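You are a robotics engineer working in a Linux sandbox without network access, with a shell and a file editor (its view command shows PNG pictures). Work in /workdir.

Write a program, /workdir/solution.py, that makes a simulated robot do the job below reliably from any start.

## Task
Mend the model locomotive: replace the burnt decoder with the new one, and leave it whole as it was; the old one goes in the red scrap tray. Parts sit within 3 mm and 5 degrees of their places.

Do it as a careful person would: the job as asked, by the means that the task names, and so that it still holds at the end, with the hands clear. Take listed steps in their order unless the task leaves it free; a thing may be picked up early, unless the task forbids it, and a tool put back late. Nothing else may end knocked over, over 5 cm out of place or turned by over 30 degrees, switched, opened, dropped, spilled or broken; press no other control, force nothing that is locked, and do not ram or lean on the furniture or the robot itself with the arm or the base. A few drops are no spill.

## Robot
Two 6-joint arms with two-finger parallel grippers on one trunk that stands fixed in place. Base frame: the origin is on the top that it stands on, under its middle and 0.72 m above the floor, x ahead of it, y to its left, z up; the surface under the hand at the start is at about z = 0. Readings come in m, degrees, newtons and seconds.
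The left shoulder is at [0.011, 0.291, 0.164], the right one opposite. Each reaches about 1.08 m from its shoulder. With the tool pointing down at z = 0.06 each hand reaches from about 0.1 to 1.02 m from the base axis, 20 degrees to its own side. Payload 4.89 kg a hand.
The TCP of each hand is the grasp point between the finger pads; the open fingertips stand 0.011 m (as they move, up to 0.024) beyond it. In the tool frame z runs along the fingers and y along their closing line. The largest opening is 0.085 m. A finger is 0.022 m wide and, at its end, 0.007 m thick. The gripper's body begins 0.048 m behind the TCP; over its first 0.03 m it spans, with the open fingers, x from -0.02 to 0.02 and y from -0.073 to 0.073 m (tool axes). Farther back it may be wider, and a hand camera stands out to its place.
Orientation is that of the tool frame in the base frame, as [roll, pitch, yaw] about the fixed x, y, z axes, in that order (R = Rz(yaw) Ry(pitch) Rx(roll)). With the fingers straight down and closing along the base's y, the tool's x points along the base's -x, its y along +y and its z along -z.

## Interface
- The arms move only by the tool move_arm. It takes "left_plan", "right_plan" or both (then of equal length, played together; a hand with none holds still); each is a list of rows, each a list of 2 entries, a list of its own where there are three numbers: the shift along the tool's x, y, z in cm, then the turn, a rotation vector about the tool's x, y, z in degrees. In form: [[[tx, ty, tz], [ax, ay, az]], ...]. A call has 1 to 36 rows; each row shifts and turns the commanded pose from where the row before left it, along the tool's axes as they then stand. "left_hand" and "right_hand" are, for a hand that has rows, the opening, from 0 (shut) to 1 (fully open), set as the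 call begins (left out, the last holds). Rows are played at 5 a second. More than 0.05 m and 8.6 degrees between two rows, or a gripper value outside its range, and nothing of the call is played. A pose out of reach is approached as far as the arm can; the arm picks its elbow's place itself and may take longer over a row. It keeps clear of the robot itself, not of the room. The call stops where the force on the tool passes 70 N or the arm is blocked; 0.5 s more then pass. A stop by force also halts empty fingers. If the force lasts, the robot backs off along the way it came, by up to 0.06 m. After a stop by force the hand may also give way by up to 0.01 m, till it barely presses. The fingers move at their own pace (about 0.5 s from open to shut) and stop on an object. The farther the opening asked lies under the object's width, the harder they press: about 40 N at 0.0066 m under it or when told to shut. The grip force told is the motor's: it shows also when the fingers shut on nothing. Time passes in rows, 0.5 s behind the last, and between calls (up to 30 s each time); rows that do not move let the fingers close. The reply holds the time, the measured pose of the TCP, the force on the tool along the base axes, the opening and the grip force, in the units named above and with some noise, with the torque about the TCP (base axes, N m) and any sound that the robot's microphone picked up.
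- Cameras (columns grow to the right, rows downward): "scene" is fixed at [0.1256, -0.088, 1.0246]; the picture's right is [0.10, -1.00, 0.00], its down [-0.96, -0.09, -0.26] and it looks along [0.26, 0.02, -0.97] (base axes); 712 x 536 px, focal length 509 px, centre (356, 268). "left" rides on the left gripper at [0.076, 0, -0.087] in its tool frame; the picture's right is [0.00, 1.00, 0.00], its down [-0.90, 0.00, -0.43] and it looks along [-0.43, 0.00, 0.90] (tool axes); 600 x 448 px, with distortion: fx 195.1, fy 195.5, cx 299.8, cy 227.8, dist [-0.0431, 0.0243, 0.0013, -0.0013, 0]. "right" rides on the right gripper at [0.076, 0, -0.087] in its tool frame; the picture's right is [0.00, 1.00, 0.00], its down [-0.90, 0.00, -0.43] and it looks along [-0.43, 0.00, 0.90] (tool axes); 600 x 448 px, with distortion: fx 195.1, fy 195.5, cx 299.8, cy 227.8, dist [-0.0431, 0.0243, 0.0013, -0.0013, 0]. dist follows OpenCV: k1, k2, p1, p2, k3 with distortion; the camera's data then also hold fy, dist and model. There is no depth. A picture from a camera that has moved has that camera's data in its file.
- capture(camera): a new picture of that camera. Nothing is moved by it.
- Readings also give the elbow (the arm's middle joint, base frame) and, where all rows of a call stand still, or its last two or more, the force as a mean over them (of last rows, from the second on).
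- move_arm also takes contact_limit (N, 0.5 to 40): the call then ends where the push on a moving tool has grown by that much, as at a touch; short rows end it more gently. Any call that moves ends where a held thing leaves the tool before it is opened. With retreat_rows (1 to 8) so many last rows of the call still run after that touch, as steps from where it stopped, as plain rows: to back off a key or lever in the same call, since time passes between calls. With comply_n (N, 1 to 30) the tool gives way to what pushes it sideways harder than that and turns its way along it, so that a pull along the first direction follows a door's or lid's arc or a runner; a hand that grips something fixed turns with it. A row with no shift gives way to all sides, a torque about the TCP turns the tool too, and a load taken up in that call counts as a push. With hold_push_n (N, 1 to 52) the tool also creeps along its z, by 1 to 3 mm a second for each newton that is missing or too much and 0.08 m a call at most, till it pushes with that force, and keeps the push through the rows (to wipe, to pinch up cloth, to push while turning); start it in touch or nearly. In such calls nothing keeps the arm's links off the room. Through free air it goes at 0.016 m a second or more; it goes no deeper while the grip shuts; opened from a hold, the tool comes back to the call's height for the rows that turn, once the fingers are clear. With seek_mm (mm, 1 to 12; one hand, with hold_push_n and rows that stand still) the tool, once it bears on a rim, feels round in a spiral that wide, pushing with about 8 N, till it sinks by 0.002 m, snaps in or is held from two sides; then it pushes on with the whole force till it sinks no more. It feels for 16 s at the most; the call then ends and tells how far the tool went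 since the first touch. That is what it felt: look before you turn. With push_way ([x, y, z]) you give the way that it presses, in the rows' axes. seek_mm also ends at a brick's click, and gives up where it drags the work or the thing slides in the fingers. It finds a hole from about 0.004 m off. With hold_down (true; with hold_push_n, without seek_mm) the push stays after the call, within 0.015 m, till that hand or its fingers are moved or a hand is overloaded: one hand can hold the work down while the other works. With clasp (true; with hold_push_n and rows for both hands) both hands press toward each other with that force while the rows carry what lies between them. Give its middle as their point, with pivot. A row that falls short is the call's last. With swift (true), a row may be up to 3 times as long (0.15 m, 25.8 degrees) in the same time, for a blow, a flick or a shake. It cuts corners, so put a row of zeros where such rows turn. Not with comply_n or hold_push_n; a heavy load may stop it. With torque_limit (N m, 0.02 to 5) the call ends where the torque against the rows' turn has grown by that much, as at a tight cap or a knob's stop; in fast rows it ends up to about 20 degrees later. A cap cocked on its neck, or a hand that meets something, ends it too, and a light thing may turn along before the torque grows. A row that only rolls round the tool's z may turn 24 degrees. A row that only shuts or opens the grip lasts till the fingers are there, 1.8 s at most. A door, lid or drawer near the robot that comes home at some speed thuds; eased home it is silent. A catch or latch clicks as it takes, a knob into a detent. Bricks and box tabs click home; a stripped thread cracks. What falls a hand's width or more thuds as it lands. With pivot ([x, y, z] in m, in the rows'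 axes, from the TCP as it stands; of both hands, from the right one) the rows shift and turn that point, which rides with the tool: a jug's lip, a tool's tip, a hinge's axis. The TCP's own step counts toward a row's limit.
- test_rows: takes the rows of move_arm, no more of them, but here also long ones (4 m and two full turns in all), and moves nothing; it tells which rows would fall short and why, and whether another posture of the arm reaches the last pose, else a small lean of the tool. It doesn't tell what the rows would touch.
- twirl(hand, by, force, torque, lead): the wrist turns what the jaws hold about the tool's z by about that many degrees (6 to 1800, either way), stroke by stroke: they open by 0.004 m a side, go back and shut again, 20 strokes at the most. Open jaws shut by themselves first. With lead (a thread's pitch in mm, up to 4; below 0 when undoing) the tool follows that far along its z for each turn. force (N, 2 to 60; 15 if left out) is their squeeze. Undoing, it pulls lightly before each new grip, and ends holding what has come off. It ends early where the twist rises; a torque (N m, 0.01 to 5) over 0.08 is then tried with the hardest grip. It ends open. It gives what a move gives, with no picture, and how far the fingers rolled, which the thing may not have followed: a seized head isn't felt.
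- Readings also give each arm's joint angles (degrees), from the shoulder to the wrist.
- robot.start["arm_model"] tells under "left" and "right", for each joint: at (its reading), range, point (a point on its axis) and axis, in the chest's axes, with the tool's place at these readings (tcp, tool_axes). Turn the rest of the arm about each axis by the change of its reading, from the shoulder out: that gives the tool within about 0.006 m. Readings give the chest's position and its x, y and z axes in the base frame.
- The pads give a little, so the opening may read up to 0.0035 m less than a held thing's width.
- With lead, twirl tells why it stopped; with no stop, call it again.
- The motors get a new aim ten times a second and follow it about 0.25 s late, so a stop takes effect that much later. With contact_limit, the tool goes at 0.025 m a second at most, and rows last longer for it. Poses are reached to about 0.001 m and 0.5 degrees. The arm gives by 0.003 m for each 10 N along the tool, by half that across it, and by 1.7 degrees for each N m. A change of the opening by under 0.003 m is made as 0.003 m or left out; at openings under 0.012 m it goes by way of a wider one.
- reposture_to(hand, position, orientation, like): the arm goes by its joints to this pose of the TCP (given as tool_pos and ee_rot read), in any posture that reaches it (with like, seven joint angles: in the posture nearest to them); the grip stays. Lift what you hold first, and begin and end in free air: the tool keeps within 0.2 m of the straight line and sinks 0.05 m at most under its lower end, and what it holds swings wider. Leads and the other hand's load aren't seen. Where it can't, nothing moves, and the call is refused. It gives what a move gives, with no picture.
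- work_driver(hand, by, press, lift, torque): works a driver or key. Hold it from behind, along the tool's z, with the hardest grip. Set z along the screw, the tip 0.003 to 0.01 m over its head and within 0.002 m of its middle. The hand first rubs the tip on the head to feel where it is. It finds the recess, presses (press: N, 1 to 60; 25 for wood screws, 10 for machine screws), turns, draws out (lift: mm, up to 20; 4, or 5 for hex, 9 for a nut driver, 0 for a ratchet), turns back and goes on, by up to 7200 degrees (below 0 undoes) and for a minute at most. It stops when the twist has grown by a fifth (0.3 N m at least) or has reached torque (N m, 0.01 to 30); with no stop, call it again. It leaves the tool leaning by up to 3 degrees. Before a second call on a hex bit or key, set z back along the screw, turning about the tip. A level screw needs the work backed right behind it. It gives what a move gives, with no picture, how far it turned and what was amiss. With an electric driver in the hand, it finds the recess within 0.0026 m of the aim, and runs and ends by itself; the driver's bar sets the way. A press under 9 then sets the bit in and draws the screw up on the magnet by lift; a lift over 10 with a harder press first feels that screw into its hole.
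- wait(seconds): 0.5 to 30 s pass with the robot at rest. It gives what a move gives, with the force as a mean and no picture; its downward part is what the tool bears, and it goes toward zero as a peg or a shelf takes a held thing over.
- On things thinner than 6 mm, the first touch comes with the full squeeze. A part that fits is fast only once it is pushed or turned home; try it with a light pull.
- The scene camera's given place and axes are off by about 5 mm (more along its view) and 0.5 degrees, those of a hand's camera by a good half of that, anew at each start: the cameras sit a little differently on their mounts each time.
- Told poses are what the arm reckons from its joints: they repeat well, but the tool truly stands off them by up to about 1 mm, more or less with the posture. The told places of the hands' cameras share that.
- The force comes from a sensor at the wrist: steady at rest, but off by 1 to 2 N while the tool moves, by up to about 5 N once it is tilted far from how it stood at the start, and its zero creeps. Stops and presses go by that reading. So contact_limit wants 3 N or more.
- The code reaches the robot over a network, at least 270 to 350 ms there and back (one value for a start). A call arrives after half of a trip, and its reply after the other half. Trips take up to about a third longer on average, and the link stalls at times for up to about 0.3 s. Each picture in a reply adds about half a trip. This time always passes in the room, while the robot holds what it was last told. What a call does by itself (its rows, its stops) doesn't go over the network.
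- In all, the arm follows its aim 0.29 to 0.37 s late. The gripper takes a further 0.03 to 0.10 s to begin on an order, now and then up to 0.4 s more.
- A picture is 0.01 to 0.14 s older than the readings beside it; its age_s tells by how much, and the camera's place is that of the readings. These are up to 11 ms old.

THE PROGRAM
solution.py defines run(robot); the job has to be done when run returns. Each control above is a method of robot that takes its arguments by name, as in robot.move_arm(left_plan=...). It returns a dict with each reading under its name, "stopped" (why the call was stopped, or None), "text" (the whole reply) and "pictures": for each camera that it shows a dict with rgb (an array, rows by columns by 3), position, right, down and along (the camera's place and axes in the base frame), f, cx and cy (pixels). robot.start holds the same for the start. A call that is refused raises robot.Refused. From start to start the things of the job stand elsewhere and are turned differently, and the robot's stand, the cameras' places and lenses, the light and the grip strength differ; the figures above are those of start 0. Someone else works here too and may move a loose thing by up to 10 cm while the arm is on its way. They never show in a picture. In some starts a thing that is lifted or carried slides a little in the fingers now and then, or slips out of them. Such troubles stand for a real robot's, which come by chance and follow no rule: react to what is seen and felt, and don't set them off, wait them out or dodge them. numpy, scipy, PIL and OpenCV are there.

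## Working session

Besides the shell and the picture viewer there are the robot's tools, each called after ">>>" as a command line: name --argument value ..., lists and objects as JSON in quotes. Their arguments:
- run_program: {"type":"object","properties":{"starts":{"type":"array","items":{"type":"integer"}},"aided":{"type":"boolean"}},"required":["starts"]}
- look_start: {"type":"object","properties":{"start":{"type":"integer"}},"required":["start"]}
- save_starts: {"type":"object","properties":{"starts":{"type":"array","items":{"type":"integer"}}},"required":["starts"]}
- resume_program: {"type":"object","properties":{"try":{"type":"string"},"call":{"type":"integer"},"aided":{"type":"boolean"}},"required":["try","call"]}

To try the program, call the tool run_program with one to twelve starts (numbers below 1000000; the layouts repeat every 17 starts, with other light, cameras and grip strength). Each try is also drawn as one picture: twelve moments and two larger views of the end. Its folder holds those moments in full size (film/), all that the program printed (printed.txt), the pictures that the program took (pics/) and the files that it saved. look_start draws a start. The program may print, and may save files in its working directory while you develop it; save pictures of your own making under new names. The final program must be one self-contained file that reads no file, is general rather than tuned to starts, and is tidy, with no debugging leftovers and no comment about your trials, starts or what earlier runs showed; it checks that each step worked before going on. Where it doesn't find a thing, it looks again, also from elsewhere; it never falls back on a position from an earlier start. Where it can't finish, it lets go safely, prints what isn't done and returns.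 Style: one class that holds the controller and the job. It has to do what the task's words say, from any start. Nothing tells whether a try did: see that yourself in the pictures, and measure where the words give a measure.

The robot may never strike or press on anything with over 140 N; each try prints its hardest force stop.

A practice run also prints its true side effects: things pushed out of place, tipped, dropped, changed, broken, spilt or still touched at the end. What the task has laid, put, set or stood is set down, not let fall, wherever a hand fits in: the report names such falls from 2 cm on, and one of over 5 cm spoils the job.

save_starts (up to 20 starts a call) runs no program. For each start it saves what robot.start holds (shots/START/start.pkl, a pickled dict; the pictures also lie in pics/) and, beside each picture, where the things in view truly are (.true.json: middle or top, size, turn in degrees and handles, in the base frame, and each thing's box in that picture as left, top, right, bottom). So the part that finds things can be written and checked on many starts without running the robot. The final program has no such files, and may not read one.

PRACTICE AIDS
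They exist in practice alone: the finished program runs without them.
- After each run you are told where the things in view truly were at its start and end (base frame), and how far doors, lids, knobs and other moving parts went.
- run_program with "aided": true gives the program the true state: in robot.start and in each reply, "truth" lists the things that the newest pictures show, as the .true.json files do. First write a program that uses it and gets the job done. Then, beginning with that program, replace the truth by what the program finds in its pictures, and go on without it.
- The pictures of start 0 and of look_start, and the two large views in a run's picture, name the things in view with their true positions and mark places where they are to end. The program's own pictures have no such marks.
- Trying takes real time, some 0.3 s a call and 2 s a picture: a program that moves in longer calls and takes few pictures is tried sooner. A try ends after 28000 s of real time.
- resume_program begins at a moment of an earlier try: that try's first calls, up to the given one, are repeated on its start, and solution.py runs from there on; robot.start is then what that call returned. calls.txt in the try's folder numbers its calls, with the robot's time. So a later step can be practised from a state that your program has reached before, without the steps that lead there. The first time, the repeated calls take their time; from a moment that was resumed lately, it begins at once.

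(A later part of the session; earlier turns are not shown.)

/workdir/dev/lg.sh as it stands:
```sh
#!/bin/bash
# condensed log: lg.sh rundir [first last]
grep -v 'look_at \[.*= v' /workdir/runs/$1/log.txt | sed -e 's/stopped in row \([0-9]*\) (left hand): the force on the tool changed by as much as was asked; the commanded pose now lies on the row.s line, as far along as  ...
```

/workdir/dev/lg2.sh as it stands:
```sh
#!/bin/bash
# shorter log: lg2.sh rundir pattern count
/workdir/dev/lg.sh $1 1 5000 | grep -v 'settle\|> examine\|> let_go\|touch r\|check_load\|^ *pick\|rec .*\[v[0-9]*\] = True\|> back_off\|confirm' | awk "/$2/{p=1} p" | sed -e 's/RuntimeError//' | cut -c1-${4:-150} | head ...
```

```bash
cd /workdir; dev/lg2.sh 015_start5 'put_hood_on' 70 140
```

```text
426.7 #1 > put_hood_on 
  rec hood [v0,v1] = True [233.9,51.8,26.5]h-98.3t148.3 TRUE [0.237,0.052,0.023] -98.0 148
  rec hood [v0,v1,v2] = True [233.7,52.0,27.0]h-98.3t148.1 TRUE [0.237,0.052,0.023] -98.0 148
 best_grip hood = None 
 best_grip hood list192 = None  (2.5s)
 438.5 #7 > pick hood None
      TRUTH moved engine hood [0.237,0.052,0.023] -98.0 -> [0.228,0.0,0.023] -98.0 148
 !! pick hood None:  the fingers find no room round the hood
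462.6 #16 > put_hood_on 
  rec hood [v4,v5] = True [225.3,0.8,27.2]h-98.5t147.2 TRUE [0.228,0.0,0.023] -98.0 148
  rec hood [v4,v5,v6] = True [225.1,0.8,27.2]h-98.5t147.6 TRUE [0.228,0.0,0.023] -98.0 148
 best_grip hood = None 
 best_grip hood list192 = None  (2.4s)
 477.5 #22 > pick hood None
      TRUTH moved engine hood [0.228,0.0,0.023] -98.0 -> [0.221,-0.051,0.023] -98.0 148
 !! pick hood None:  the fingers find no room round the hood
500.6 #31 > put_hood_on 
  rec hood [v8,v9] = True [217.7,-50.7,27.5]h-98.5t147.8 TRUE [0.221,-0.051,0.023] -98.0 148
  rec hood [v8,v9,v10] = True [217.7,-50.8,27.4]h-98.5t147.8 TRUE [0.221,-0.051,0.023] -98.0 148
 best_grip hood = None 
 best_grip hood list192 = grip([29.8,-0.0,-25.0]h180.0t50.0 [-163.   -0.  -76.] o0.052 c14.44)  (2.4s)
 513.8 #38 > pick hood grip([29.8,-0.0,-25.0]h180.0t50.0 [-163.   -0.  -76.] o0.052 c14.44)
 543.9 #49 > set_down list192
  feel_down [365.7,267.9,80.6]h80.5t137.6 0.04 = -0.0001038 
  rec hood [v15,v16] = True [360.7,240.8,48.7]h-100.7t90.4 TRUE [0.36,0.236,0.049] 80.0 90
  rec hood [v15,v16,v17] = True [360.7,240.9,48.6]h141.8t89.9 TRUE [0.36,0.236,0.049] 80.0 90
 best_grip hood = None 
 best_grip hood list192 = grip([9.7,0.0,0.0]h180.0t90.0 [ 0. 90.  0.] o0.052 c9.00)  (18.2s)
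 581.3 #64 > pick hood grip([9.7,0.0,0.0]h180.0t90.0 [ 0. 90.  0.] o0.052 c9.00)
 !! pick hood grip([9.7,0.0,0.0]h180.0t90.0 [ 0. 90.  0.] o0.052 c9.00):  the fingers did not shut on the hood
619.8 #75 > put_hood_on 
  rec hood [v21,v22] = True [359.8,241.2,48.9]h-156.7t90.3 TRUE [0.359,0.236,0.049] 80.0 90
  rec hood [v21,v22,v23] = True [359.7,241.3,49.1]h-125.1t90.3 TRUE [0.359,0.236,0.049] 80.0 90
 best_grip hood = None 
 best_grip hood list192 = grip([9.7,-0.0,-0.0]h180.0t90.0 [-127.   -0. -127.] o0.052 c9.00)  (17.7s)
 635.6 #82 > pick hood grip([9.7,-0.0,-0.0]h180.0t90.0 [-127.   -0. -127.] o0.052 c9.00)
 !! pick hood grip([9.7,-0.0,-0.0]h180.0t90.0 [-127.   -0. -127.] o0.052 c9.00):  the fingers did not shut on the hood
674.4 #93 > put_hood_on 
  rec hood [v27,v28] = True [359.3,241.0,48.6]h-106.5t90.3 TRUE [0.359,0.236,0.049] 80.0 90
  rec hood [v27,v28,v29] = True [359.3,241.1,48.7]h-138.3t90.3 TRUE [0.359,0.236,0.049] 80.0 90
 best_grip hood = None 
 best_grip hood list192 = grip([8.4,0.0,-4.8]h0.0t60.0 [  0. 120.   0.] o0.052 c10.12)  (18.8s)
 687.5 #100 > pick hood grip([8.4,0.0,-4.8]h0.0t60.0 [  0. 120.   0.] o0.052 c10.12)
 !! pick hood grip([8.4,0.0,-4.8]h0.0t60.0 [  0. 120.   0.] o0.052 c10.12):  the fingers did not shut on the hood
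726.0 #111 > put_hood_on 
  rec hood [v33,v34] = True [358.4,240.1,48.7]h-174.4t90.1 TRUE [0.358,0.235,0.049] 79.0 90
  rec hood [v33,v34,v35] = True [358.4,240.0,48.5]h-149.6t90.3 TRUE [0.358,0.235,0.049] 79.0 90
 best_grip hood = None 
 best_grip hood list192 = grip([8.4,-0.0,-4.8]h180.0t60.0 [-156.   -0.  -90.] o0.052 c10.13)  (17.3s)
 741.3 #118 > pick hood grip([8.4,-0.0,-4.8]h180.0t60.0 [-156.   -0.  -90.] o0.052 c10.13)
 !! pick hood grip([8.4,-0.0,-4.8]h180.0t60.0 [-156.   -0.  -90.] o0.052 c10.13):  the fingers did not shut on the hood
      TRUTH moved engine hood [0.358,0.234,0.049] -115.0 -> [0.362,0.256,0.049] 79.0 90
779.5 #129 > put_hood_on 
  rec hood [v39,v40] = True [362.4,260.7,48.6]h-105.0t90.4 TRUE [0.362,0.256,0.049] 79.0 90
  rec hood [v39,v40,v41] = True [362.5,260.7,48.8]h-141.5t90.1 TRUE [0.362,0.256,0.049] 79.0 90
 best_grip hood = None 
 best_grip hood list192 = grip([8.4,0.0,4.8]h180.0t120.0 [ 0. 60.  0.] o0.052 c2.82)  (15.8s)
 792.3 #136 > pick hood grip([8.4,0.0,4.8]h180.0t120.0 [ 0. 60.  0.] o0.052 c2.82)
 !! pick hood grip([8.4,0.0,4.8]h180.0t120.0 [ 0. 60.  0.] o0.052 c2.82):  the fingers did not shut on the hood
      TRUTH moved engine hood [0.361,0.256,0.049] 131.0 -> [0.31,0.133,0.024] -106.0 90
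      TRUTH moved engine hood [0.31,0.133,0.024] -106.0 -> [0.305,0.134,0.02] -106.0 90
 rec hood [v44] = False [362.5,261.2,48.8]h-141.9t90.1 TRUE [0.305,0.134,0.02] -106.0 90
827.5 #147 > put_hood_on 
  rec hood [v45,v46] = True [299.2,135.7,21.2]h-105.9t90.5 TRUE [0.305,0.134,0.02] -106.0 90
  rec hood [v45,v46,v47] = True [299.6,134.9,19.4]h-105.2t92.2 TRUE [0.305,0.134,0.02] -106.0 90
 best_grip hood = None 
 best_grip hood list192 = grip([1.9,-23.2,0.2]h-60.0t90.0 [ 52. -91. -91.] o0.050 c13.78)  (2.4s)
 844.8 #154 > pick hood grip([1.9,-23.2,0.2]h-60.0t90.0 [ 52. -91. -91.] o0.050 c13.78)
 875.6 #165 > set_down list192
  feel_down [337.5,226.2,46.3]h-149.9t140.6 0.04 = 0.001084 
```

```bash
cd /workdir && ls && wc -l src/*.py && cat src/0_head.py
```

```text
dev
pics
runs
shots
solution.py
src
src_v1
start0
  239 src/0_head.py
  242 src/1_motion.py
  429 src/2_vision.py
  335 src/3_job.py
 1245 total
"""Replaces the burnt decoder of a model locomotive, working with the left arm and the camera on its hand.

Every thing is modelled as a few coloured boxes. The models are matched to the pictures to find the things,
and the same boxes keep the arm clear of them. Poses are 4 x 4 matrices; lengths are in m, angles in degrees.
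"""
import re
from itertools import product
from types import SimpleNamespace

import cv2
import numpy as np
from scipy import ndimage
from scipy.sparse.csgraph import dijkstra
from scipy.spatial.distance import cdist
from scipy.spatial.transform import Rotation

MM = 0.001
X, Y, Z = np.eye(3)
WIDE_OPEN = 0.085
HOVER = 0.035
Trouble = RuntimeError


def turned(vector):
    """Rotation matrix of a rotation vector."""
    return cv2.Rodrigues(np.radians(np.asarray(vector, float)))[0]


def turn_of(matrix):
    """Rotation vector of a rotation matrix or a pose."""
    return Rotation.from_matrix(matrix[:3, :3]).as_rotvec(degrees=True)


def frame(place=(0, 0, 0), axes=np.eye(3)):
    pose = np.eye(4)
    pose[:3, :3], pose[:3, 3] = axes, place
    return pose


def inverse(pose):
    return frame(-pose[:3, :3].T @ pose[:3, 3], pose[:3, :3].T)


def carried(pose, points):
    return np.asarray(points) @ pose[:3, :3].T + pose[:3, 3]


def raised(pose, height):
    return frame(Z * height) @ pose


def nudged(pose, change, axes=np.eye(3)):
    """The pose shifted by change[:3] (mm) along the axes and turned by change[3:] about its own origin."""
    return frame(pose[:3, 3] + axes @ change[:3] * MM, turned(axes @ change[3:]) @ pose[:3, :3])


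def heading(pose):
    return np.degrees(np.arctan2(pose[1, 0], pose[0, 0]))


def facing(tool):
    """The yaw toward which a tool's camera looks."""
    return np.degrees(np.arctan2(-tool[0, 1], tool[1, 1]))


def tilt(pose):
    return np.degrees(np.arccos(np.clip(pose[2, 2], -1, 1)))


def wrapped(angle):
    return (angle + 180) % 360 - 180


def apart(a, b):
    """Distance and angle between two poses."""
    return np.linalg.norm(a[:3, 3] - b[:3, 3]), np.linalg.norm(turn_of(inverse(a) @ b))


def pointing_down(yaw, lean=0):
    """Tool axes with the camera looking toward yaw; a positive lean lifts the camera."""
    return turned(Z * yaw) @ turned(Y * (180 + lean))


def between(start, goal, step, about=0):
    """Poses along a straight line, at most a step apart, turning round the vertical by about so many degrees."""
    change = goal[:3, :3] @ start[:3, :3].T
    _, _, z, w = Rotation.from_matrix(change).as_quat()
    spin = about + wrapped(2 * np.degrees(np.arctan2(z, w)) - about)
    lean, shift = turn_of(turned(-Z * spin) @ change), goal[:3, 3] - start[:3, 3]
    count = 1 + int(max(np.linalg.norm(shift) / step, np.hypot(spin, np.linalg.norm(lean)) / 7.5))
    return [frame(start[:3, 3] + shift * t, turned(Z * spin * t) @ turned(lean * t) @ start[:3, :3])
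            for t in np.arange(1, count + 1) / count]


def reach_of_tips(opening):
    """How far the fingertips stand beyond the TCP; they advance as they shut."""
    return np.sqrt(0.057 ** 2 - (opening / 2 - 0.0055) ** 2) - 0.0324


def moved(poses, spheres):
    """Spheres (x, y, z, radius) carried to a pose, or to each of many."""
    centres = spheres[:, :3] @ np.swapaxes(poses[..., :3, :3], -1, -2) + poses[..., None, :3, 3]
    return np.concatenate([centres, np.broadcast_to(spheres[:, 3:], (*centres.shape[:-1], 1))], -1)


def lowest(spheres):
    return (spheres[..., 2] - spheres[..., 3]).min(-1)


def gap(spheres, solids, balls):
    """The least distance of each set of spheres from the balls and the solids, each a pose and its boxes."""
    def outside(points, parts):
        out = np.maximum(parts[:, 0] - points[:, None], points[:, None] - parts[:, 1])
        return (np.linalg.norm(np.maximum(out, 0), axis=2) + np.minimum(out.max(2), 0)).min(1)

    centres, radii = spheres[..., :3].reshape(-1, 3), spheres[..., 3].ravel()
    gaps = (cdist(centres, balls[:, :3]) - balls[:, 3]).min(1, initial=1)
    for pose, parts in solids:
        local = carried(inverse(pose), centres)
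        margin = radii[:, None] + 0.04
        near = np.all((local > parts.min((0, 1)) - margin) & (local < parts.max((0, 1)) + margin), 1)
        gaps[near] = np.minimum(gaps[near], outside(local[near], parts))
    return np.minimum(gaps - radii, 0.04).reshape(spheres.shape[:-1]).min(-1)


def arm_spheres(corners):
    """Spheres along an arm's links, from the corners of its middle line: shoulder, elbow (2), wrist (3), hand."""
    links = ((0.06, 12, 0), (0.06, 4, 0), (0.042, 14, 0), (0.044, 5, 0.15), (0.044, 4, 0.15), (0.044, 5, 0.1))
    spheres = []
    for start, end, (radius, count, overhang) in zip(corners, corners[1:], links):
        centres = np.linspace(start + overhang * (start - end), end, count, axis=-2)
        spheres.append(np.concatenate([centres, np.full_like(centres[..., :1], radius)], -1))
    return np.concatenate(spheres, -2)


def filled(shape):
    """Points all through a model, as spheres without a radius."""
    grids = [product(*[np.linspace(a, b, 2 + int((b - a) / 0.016)) for a, b in box.T], [0]) for box in shape.boxes]
    return np.array([point for grid in grids for point in grid])


def resting(name, pose, floor=0):
    """The pose, lowered or raised till the named thing touches a floor."""
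    return raised(pose, floor - lowest(moved(pose, filled(MODELS[name]))))


def boxes(*limits):
    """Boxes from (x0, x1, y0, y1, z0, z1) in mm, as an array [box, low or high, axis] in m."""
    return np.array(limits, float).reshape(-1, 3, 2).transpose(0, 2, 1) * MM


def cast(parts, origin, directions):
    """How many times its direction each ray goes till it meets each box: [box, ...], infinite for a miss."""
    pace = 1 / np.moveaxis(directions + 1e-9, -1, 0).astype(np.float32, order="C")
    reaches = []
    for box in parts:
        low, high = (np.moveaxis(np.atleast_2d(corner - origin), -1, 0).astype(np.float32) * pace for corner in box)
        enter, leave = np.minimum(low, high).max(0), np.maximum(low, high).min(0)
        reaches.append(np.where((enter <= leave) & (leave > 0), enter, np.inf))
    return np.array(reaches)


def lettering(word):
    """The ink of a decoder's label, 0.25 mm a pixel, less what looks the same when turned half round."""
    canvas = cv2.putText(np.zeros((200, 900), np.uint8), word, (20, 150), cv2.FONT_HERSHEY_SIMPLEX, 5, 255, 22)
    left, top, width, height = cv2.boundingRect(canvas)
    ink = cv2.resize(np.float32(canvas[top:top + height, left:left + width]), (75, 10), interpolation=cv2.INTER_AREA)
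    ink = cv2.GaussianBlur(np.pad(ink, ((11, 12), (7, 7))), (0, 0), 1.3)
    ink -= ink[::-1, ::-1].copy()
    ink -= cv2.GaussianBlur(ink, (0, 0), 14)
    return ink / np.linalg.norm(ink)


def sort_colours(rgb):
    """For each colour, every pixel's vote for (above 0) or against it, after balancing the picture by the mat's green."""
    smooth = cv2.GaussianBlur(rgb, (3, 3), 0.6).astype(np.float32)
    for _ in range(2):
        hue, saturation, value = cv2.split(cv2.cvtColor(smooth, cv2.COLOR_RGB2HSV))
        green = (hue > 110) & (hue < 192) & (saturation > 0.14) & (value > 35)
        if green.mean() > 0.05:
            smooth *= np.float32([101, 140, 119]) / np.median(smooth[green], 0)
    hue = wrapped(hue)
    vivid, neutral = (saturation > 0.45) & (value > 45), (saturation < 0.24) & ~green
    blue = (hue > -153) & (hue < -85) & (saturation > np.where(hue < -145, 0.42, 0.27)) & (value > 55)
    masks = dict(green=green, blue=blue, grey=neutral, pale=neutral & (value > 100),
                 white=(saturation < 0.3) & ~green & (value > 125), dark=(saturation < 0.55) & ~green & (value < 110),
                 red=vivid & (np.abs(hue) < 13), orange=vivid & (hue >= 13) & (hue < 40),
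                 yellow=vivid & (hue >= 40) & (hue < 72),
                 pink=(saturation > 0.14) & ~vivid & (hue > -45) & (hue < 18) & (value > 125))
    votes = {colour: 2 * mask.astype(np.int8) - 1 for colour, mask in masks.items()}
    votes["blue"][~blue & (hue > -160) & (hue < -20) & (saturation > 0.27) & (value < 125)] = 0
    votes["label"] = np.where(masks["white"], 1, np.where(blue | vivid | (value < 58), -1, 0)).astype(np.int8)
    glare = (value > 150) & (np.abs(hue - 15) < 15) & (saturation > 0.14) & (saturation < 0.6) & ~masks["orange"]
    votes["chimney"] = 6 * np.maximum(votes["dark"], votes["grey"]) * ~glare
    votes["orange"] *= ~glare
    return dict(votes, any=0 * votes["dark"])


def model(*parts):
    """A thing as boxes. A part is (colour, rounding of its edges in mm or None if they are not measured, limits)."""
    return SimpleNamespace(parts=parts, colours=[part[0] for part in parts], boxes=boxes(*[part[2] for part in parts]))


# Weights of red, green and blue in which a part of this colour is brighter than what lies around it.
TINTS = dict(orange=(1, -0.4, -0.6), blue=(-0.5, -0.5, 1), yellow=(0.5, 0.5, -1), green=(-0.5, 1, -0.5),
             label=(0.7, 0.3, 0), grey=(1, -1.4, 0.4), pale=(0.8, -0.8, 0.8), pink=(1, -1, 0))

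# A part's first box is its body, and its second the plug or chimney that stands out from it.
DECODER = (("blue", 1, (-14.8, 14.8, -8.8, 8.8, -6, 6)), ("dark", None, (-6.5, 6.5, -3.5, 3.5, -12, -6)),
           ("label", 0, (-11.5, 11.5, -5, 5, 6, 6.1)))
MODELS = {
    "chassis": model(("orange", None, (-76, -28, -25, 25, 52, 106)), ("pale", 2.3, (-78.7, -27.2, -27.5, 27.5, 105.4, 111)),
                     ("grey", 1.1, (-114.8, 114.8, -47.9, 47.9, 0, 11)), ("grey", None, (-82, 82, -27, 27, 10, 52)),
                     ("yellow", 0.3, (82, 84.2, -28.1, 28.1, 25, 51.5)), ("yellow", None, (-84, -82, -28, 28, 25, 51.5)),
                     ("green", 0, (29.9, 60, -14.1, 14.1, 52, 52.8)), ("grey", None, (37.5, 56.5, -6.5, 6.5, 52, 61)),
                     ("any", None, (-16, 29, -9, 9, 52, 70)), ("grey", None, (-95, 95, -5, 5, 10, 36)),
                     ("grey", None, (63, 68, -17, 17, 52, 58)), ("grey", None, (-21, -16, -17, 17, 52, 58))),
    "hood": model(("orange", 0.2, (-49.25, 49.25, -20.2, 20.2, -19, 19.4)), ("chimney", None, (-2, 2, -2, 2, 19, 30)),
                  ("any", None, (-49.3, 49.3, -15, 15, -11, 13)), ("any", None, (-46, 46, -20.25, 20.25, -16, -12)),
                  ("any", None, (-46, 46, -17, 17, -19.05, 0))),
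    "new decoder": model(*DECODER),
    "old decoder": model(*DECODER, ("any", None, (-4, 16, -10, 10, 6, 6.5)), ("dark", None, (0, 12, -6, 6, 6, 6.6))),
    "tray": model(("red", None, (-60, 60, -45, 45, 0, 4)),
                  ("red", None, (-60, -57, -45, 45, 0, 26)), ("red", None, (57, 60, -45, 45, 0, 26)),
                  ("red", None, (-60, 60, -45, -42, 0, 26)), ("red", None, (-60, 60, 42, 45, 0, 26))),
    "holder": model(("pink", 0.5, (-40, 40, -30, 30, 0, 12))),
    "leaflet": model(*[("any", None, (19 * step, 207, -212, 212, 0, 33.5 * (step + 1))) for step in range(8)]),
}
LEAFLET_FOOT = model(("white", None, (0, 25, -210, 210, 0, 1)), ("green", None, (-12, 20, -240, 240, -1, 0)))
MAST = boxes((-110, 75, -50, 50, 0, 130), (-60, 25, -35, 35, 0, 1200))
SEATS = {"hood": np.array([24.2, 0, 71]), "old decoder": np.array([47, 0, 67]), "new decoder": np.array([47, 0, 67])}
TWINS = {"old decoder": "new decoder", "new decoder": "old decoder"}
HALF_TURN = frame(axes=turned(Z * 180))

# How far (mm along, degrees about x, y, z) a pose may be from its estimate.
STANDING = np.array([10, 10, 0, 0, 0, 10])
LOOSE = np.array([5, 5, 5, 15, 15, 15])
IN_HAND = np.array([1.5, 0.3, 6, 0.3, 8, 0.5])
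MOUNT = np.array([3, 3, 5, 0.4, 0.4, 0.4])
```

```bash
cd /workdir && cat src/1_motion.py
```

```text
    def __init__(self, robot):
        self.robot, self.state, self.arms = robot, robot.start, robot.start["arm_model"]
        self.chest = frame(self.state["chest position"], np.array(self.state["chest axes"]).T)
        self.camera = (inverse(self.tool()) @ self.camera_pose(self.state["pictures"]["left"]))[:3, 3]
        self.mount = np.eye(4)                     # how the camera truly sits, against its told place
        self.fixtures = {"mast": (np.eye(4), MAST)}
        self.idle_arm = self.right_arm()
        self.poses = {}                            # things at rest
        self.fitted = ["old decoder", "hood"]      # parts on the chassis
        self.held, self.in_hand, self.held_width = None, None, 0
        self.latched = False                       # whether the last sound of a catch was its snap
        self.failed_grips = []                     # tool poses where the part now wanted could not be taken

    # What is where

    def shape(self, name, ignore=()):
        """A thing's model; that of the chassis includes the parts on it."""
        if name != "chassis":
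            return MODELS[name]
        extras = [(colour, rounding, np.add(limits, np.repeat(SEATS[part], 2)))
                  for part in self.fitted if part not in ignore for colour, rounding, limits in MODELS[part].parts]
        return model(*MODELS[name].parts, *extras)

    def solids(self, ignore=()):
        things = [(pose, self.shape(name, ignore).boxes) for name, pose in self.poses.items() if name not in ignore]
        return things + list(self.fixtures.values())

    def seat(self, name):
        return self.poses["chassis"] @ frame(SEATS[name] * MM)

    def pose_of(self, name):
        return self.seat(name) if name in self.fitted else self.poses[name]

    # Kinematics and clearance

    def tool(self, hand="left"):
        axes = Rotation.from_euler("xyz", self.state[hand + "_ee_rot"], degrees=True).as_matrix()
        return frame(self.state[hand + "_tool_pos"], axes)

    def joints(self, hand="left"):
        return np.array(self.state[hand + "_joint angles"], float)

    def width(self):
        return self.state["left_gripper_width"]

    def chain(self, hand, angles):
        """The joints' points and axes and the tool's pose at these joint angles."""
        arm, pose, points, axes = self.arms[hand], self.chest, [], []
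        for point, axis, change in zip(np.array(arm["point"]), np.array(arm["axis"]), angles - arm["at"]):
            points.append(carried(pose, point))
            axes.append(pose[:3, :3] @ axis)
            turn = turned(axis * change)
            pose = pose @ frame(point - turn @ point, turn)
        return np.array(points), np.array(axes), pose @ frame(arm["tcp"], np.array(arm["tool_axes"]).T)

    def column(self, hand):
        """Spheres over the base of an arm."""
        top = carried(self.chest, self.arms[hand]["point"][0])
        return np.linspace([*top[:2], 0, 0.075], [*top, 0.07], 6)

    def right_arm(self):
        """Spheres over the right arm as it stands."""
        (base, shoulder, _, elbow, wrist1, wrist2, _), axes, tool = self.chain("right", self.joints("right"))
        corners = [shoulder, elbow + axes[1] * ((shoulder - elbow) @ axes[1]), elbow, wrist1, wrist2,
                   carried(tool, Z * carried(inverse(tool), wrist2)[2]), tool[:3, 3]]
        housing = np.linspace([*base, 0.065], [*base + 1.15 * (shoulder - base), 0.065], 5)
        return np.vstack([self.column("right"), housing, arm_spheres(corners)])

    def left_arm(self, tools):
        """The left arm in its usual posture at each of many tool poses.

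        Returns its spheres, a measure of the room left to the joints' limits, and the yaw wound up in the wrist.
        """
        model = self.arms["left"]
        points, (_, across, *_, roll, _) = np.array(model["point"]), np.array(model["axis"])
        aside = np.abs((points - points[0]) @ across)
        upper, fore = (np.linalg.norm(np.cross(points[k] - points[i], across)) for i, k in ((1, 3), (3, 4)))
        base, (x, y, z, tcp) = carried(self.chest, points[0]), np.moveaxis(tools[:, :3], 2, 0)
        crossing = tcp - z * ((model["tcp"] - points[5]) @ model["tool_axes"][2])
        radius = np.linalg.norm((crossing - base)[:, :2], axis=1)
        bearing = np.arctan2(*(crossing - base).T[1::-1]) + np.arcsin(np.minimum(aside[5] / radius, 1))
        ahead = np.c_[np.cos(bearing), np.sin(bearing), 0 * bearing]
        right = np.cross(ahead, Z)
        bend = np.linalg.norm(np.cross(right, z), axis=1)
        link = np.cross(right, z) / np.maximum(bend, 0.01)[:, None]
        wrist = crossing - link * abs((points[6] - points[5]) @ roll) - aside[5] * right
        span = np.linalg.norm(wrist - base, axis=1, keepdims=True)
        along, way = (upper ** 2 - fore ** 2 + span ** 2) / (2 * span), (wrist - base) / span
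        elbow = base + way * along + np.cross(right, way) * np.sqrt(np.maximum(upper ** 2 - along ** 2, 0))
        corners = [base + aside[1] * right, elbow + aside[1] * right, elbow + aside[3] * right, wrist + aside[4] * right,
                   wrist + aside[5] * right, crossing, tcp - 0.105 * z]
        twist = np.degrees(np.arctan2(-np.sum(link * y, 1), -np.sum(link * x, 1)))
        limits = [np.sum((elbow - base) * ahead, 1) + 0.55 * upper, upper + fore - 0.015 - span[:, 0], span[:, 0] - 0.14,
                  radius - aside[5] - 0.03, bend - 0.35, (model["range"][6][1] - 4 - np.abs(twist)) / 100]
        return arm_spheres(corners), np.min(limits, 0), twist + np.degrees(bearing)

    def hand_spheres(self, opening):
        """Spheres in the tool frame that cover fingers, knuckles and camera."""
        tip, pad = reach_of_tips(opening), opening / 2
        finger = [(x, pad + 0.0035, tip - back, 0.0035) for x in (-0.0075, 0, 0.0075) for back in (0.0035, 0.011, 0.019)]
        finger += [(x, pad + 0.009, tip - back, 0.009) for x in (-0.005, 0.005) for back in (0.031, 0.043)]
        finger += [(0, pad * 0.7 + 0.026, tip - 0.06, 0.018), (0, pad * 0.35 + 0.04, -0.068, 0.022)]
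        body = [(0, 0, -0.068, 0.022), (*self.camera - 0.012 * Z, 0.032), (0.045, 0, -0.12, 0.025)]
        return np.vstack([finger, np.array(finger) * [1, -1, 1, 1], body])

    def hand_and_load(self, opening):
        spheres = self.hand_spheres(opening)
        return np.vstack([spheres, moved(self.in_hand, filled(MODELS[self.held]))]) if self.held else spheres

    def hand_room(self, tools, hand, solids):
        """The room round the hand at each pose; the controller keeps it well away from the robot itself."""
        spheres, robot = moved(tools, hand), np.vstack([self.idle_arm, self.column("left")]) + [0, 0, 0, 0.014]
        return np.minimum(gap(spheres, solids, robot), lowest(spheres) + MM)

    def arm_room(self, tools, solids):
        """The room round the left arm at each pose, beyond a margin."""
        spheres, to_limits, _ = self.left_arm(tools)
        return np.minimum(np.minimum(gap(spheres, solids, self.idle_arm), lowest(spheres)) - 0.012, to_limits)

    def fits(self, tools, hand, margin, solids):
        return (self.hand_room(tools, hand, solids) > margin) & (self.arm_room(tools, solids) > 0)

    # Motion

    def rows(self, poses, hand="left"):
        steps = [inverse(a) @ b for a, b in zip([self.tool(hand)] + poses, poses)]
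        return [[(step[:3, 3] * 100).tolist(), turn_of(step).tolist()] for step in steps]

    def play(self, poses, hand="left", opening=None, **options):
        """Leads the tool through the poses and returns why it stopped early, or None."""
        rows = self.rows(poses, hand)
        if opening is not None:
            options[hand + "_hand"] = float(np.clip(opening / WIDE_OPEN, 0, 1))
        for first in range(0, len(rows), 36):
            self.state = self.robot.move_arm(**{hand + "_plan": rows[first:first + 36]}, **options)
            for sound in re.findall(r"snap|pop", " ".join(re.findall(r"heard:.*", self.state["text"]))):
                self.latched = sound == "snap"
            if self.held and self.width() < self.held_width - 4 * MM:
                raise Trouble(f"the {self.note_slip()} slipped in the fingers")
            if self.state["stopped"]:
                return self.state["stopped"]
        return None

    def note_slip(self):
        """The fingers have shut further: their load has fallen, or hangs from their tips. Returns its name."""
        name = self.held
        if self.width() > 3 * MM:
            self.in_hand, self.held_width = frame(Z * 0.03) @ self.in_hand, self.width()
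        else:
            self.held, self.poses[name] = None, resting(name, self.tool() @ self.in_hand)
        return name

    def go(self, poses, **options):
        if self.play(poses, **options):
            raise Trouble(f"the arm was stopped ({self.state['stopped']})")

    def slide(self, goal, step=0.015, **options):
        self.go(between(self.tool(), goal, step) + [goal] * 2, **options)

    def settle(self, goal):
        """Comes to a pose in free air, to within a fraction of a millimetre."""
        for _ in range(2):
            distance, angle = apart(self.tool(), goal)
            if distance > 0.3 * MM or angle > 0.4:
                self.slide(goal, 0.005)
        if apart(self.tool(), goal)[0] > 2 * MM:
            raise Trouble("the arm fell short of its aim")

    def feel_down(self, goal, beyond):
        """Lowers the tool to a pose and beyond till it touches. Returns how far above the pose it stopped."""
        near = raised(goal, min(8 * MM, self.tool()[2, 3] - goal[2, 3]))
        self.play(between(self.tool(), near, 3 * MM) + between(near, raised(goal, -beyond), MM), contact_limit=4)
        return self.tool()[2, 3] - goal[2, 3]

    def grip(self, opening):
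        self.play([self.tool()] * 4, opening=opening)

    def route(self, goal, opening=None):
        """A short clear way to a pose, by points over its ends and over the mat's middle; None if there is none.

        Where an end lacks the wanted margin, the way goes straight up or down there.
        """
        hand, solids = self.hand_and_load(opening or self.width()), self.solids()
        step, margin = (0.025, 0.02) if self.held else (0.035, 0.015)

        def room(tools):
            return np.minimum(self.arm_room(tools, solids), self.hand_room(tools, hand, solids) - margin)

        ends = (self.tool(), goal)
        rises = [0, 0.02, 0.04, 0.07, 0.1, 0.14, 0.19, 0.25]
        hubs = [frame(place, turned(Z * swing) @ end[:3, :3])
                for place in product((0.24, 0.36), (-0.15, 0.08), (0.14, 0.24, 0.34)) for end in ends for swing in (-25, 25)]
        nodes = np.array([raised(end, rise) for rise in rises for end in ends] + hubs)
        lack, yaws = np.minimum(room(nodes), 0), self.left_arm(nodes)[2]
        usable = lack >= np.r_[np.tile(lack[:2], len(rises)), np.zeros(len(hubs))] - MM
        usable[1] = lack[1] > -margin
        stack = np.r_[np.tile([-1, -2], len(rises)), np.arange(len(hubs))]
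        costs = cdist(nodes[:, :3, 3], nodes[:, :3, 3]) + np.abs(yaws - yaws[:, None]) / 1000 + 0.03
        costs -= 60 * (stack != stack[:, None]) * (lack + lack[:, None])
        costs[~usable], costs[:, ~usable], legs = np.inf, np.inf, {}
        while (towards := dijkstra(costs, indices=1, return_predecessors=True)[1])[0] >= 0:
            poses, a = [], 0
            while a != 1:
                b = towards[a]
                if (a, b) not in legs:
                    legs[a, b] = between(nodes[a], nodes[b], step, yaws[b] - yaws[a])
                    least = np.linspace(lack[a], lack[b], len(legs[a, b]) + 1)[1:] - 2 * MM
                    if np.any(room(np.array(legs[a, b])) < least):
                        costs[b, a] = np.inf
                        break
                poses, a = poses + legs[a, b] + [nodes[b]], b
            else:
                return poses
        return None

    def can_reach(self, goal, opening=None):
        """Whether a clear way leads to above a pose, and the robot confirms that it can follow it down to there."""
        poses = self.route(raised(goal, HOVER), opening)
        return bool(poses) and "fall short" not in self.robot.test_rows(
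            left_plan=self.rows(poses[::-1 - len(poses) // 30][::-1] + [goal]))["text"]

    def travel(self, goal):
        poses = self.route(goal)
        if poses is None:
            raise Trouble("there is no clear way for the arm")
        self.go(poses)

    def park_idle_arm(self):
        """Stands the right arm upright and turns its shoulder away from the work."""
        start = self.joints("right")
        folded = np.array([min(start[0], -30), -33, 0, 82, 49, 90, start[6]])
        away = np.r_[-140, folded[1:]]
        upright = np.array([-140, -8, 0, 26, 18, 90, start[6]])
        way = np.vstack([np.linspace(start, folded, 14), np.linspace(folded, away, 18), np.linspace(away, upright, 10)])
        poses = [self.chain("right", angles)[2] for angles in way]
        offset = inverse(poses[0]) @ self.tool("right")
        poses = [pose @ offset for pose in poses]
        if self.play(poses, "right"):
            reached = np.argmin(np.abs(way - self.joints("right")).max(1))
            self.play(between(self.tool("right"), poses[max(reached - 3, 0)], 0.03), "right")
        self.idle_arm = self.right_arm()
```

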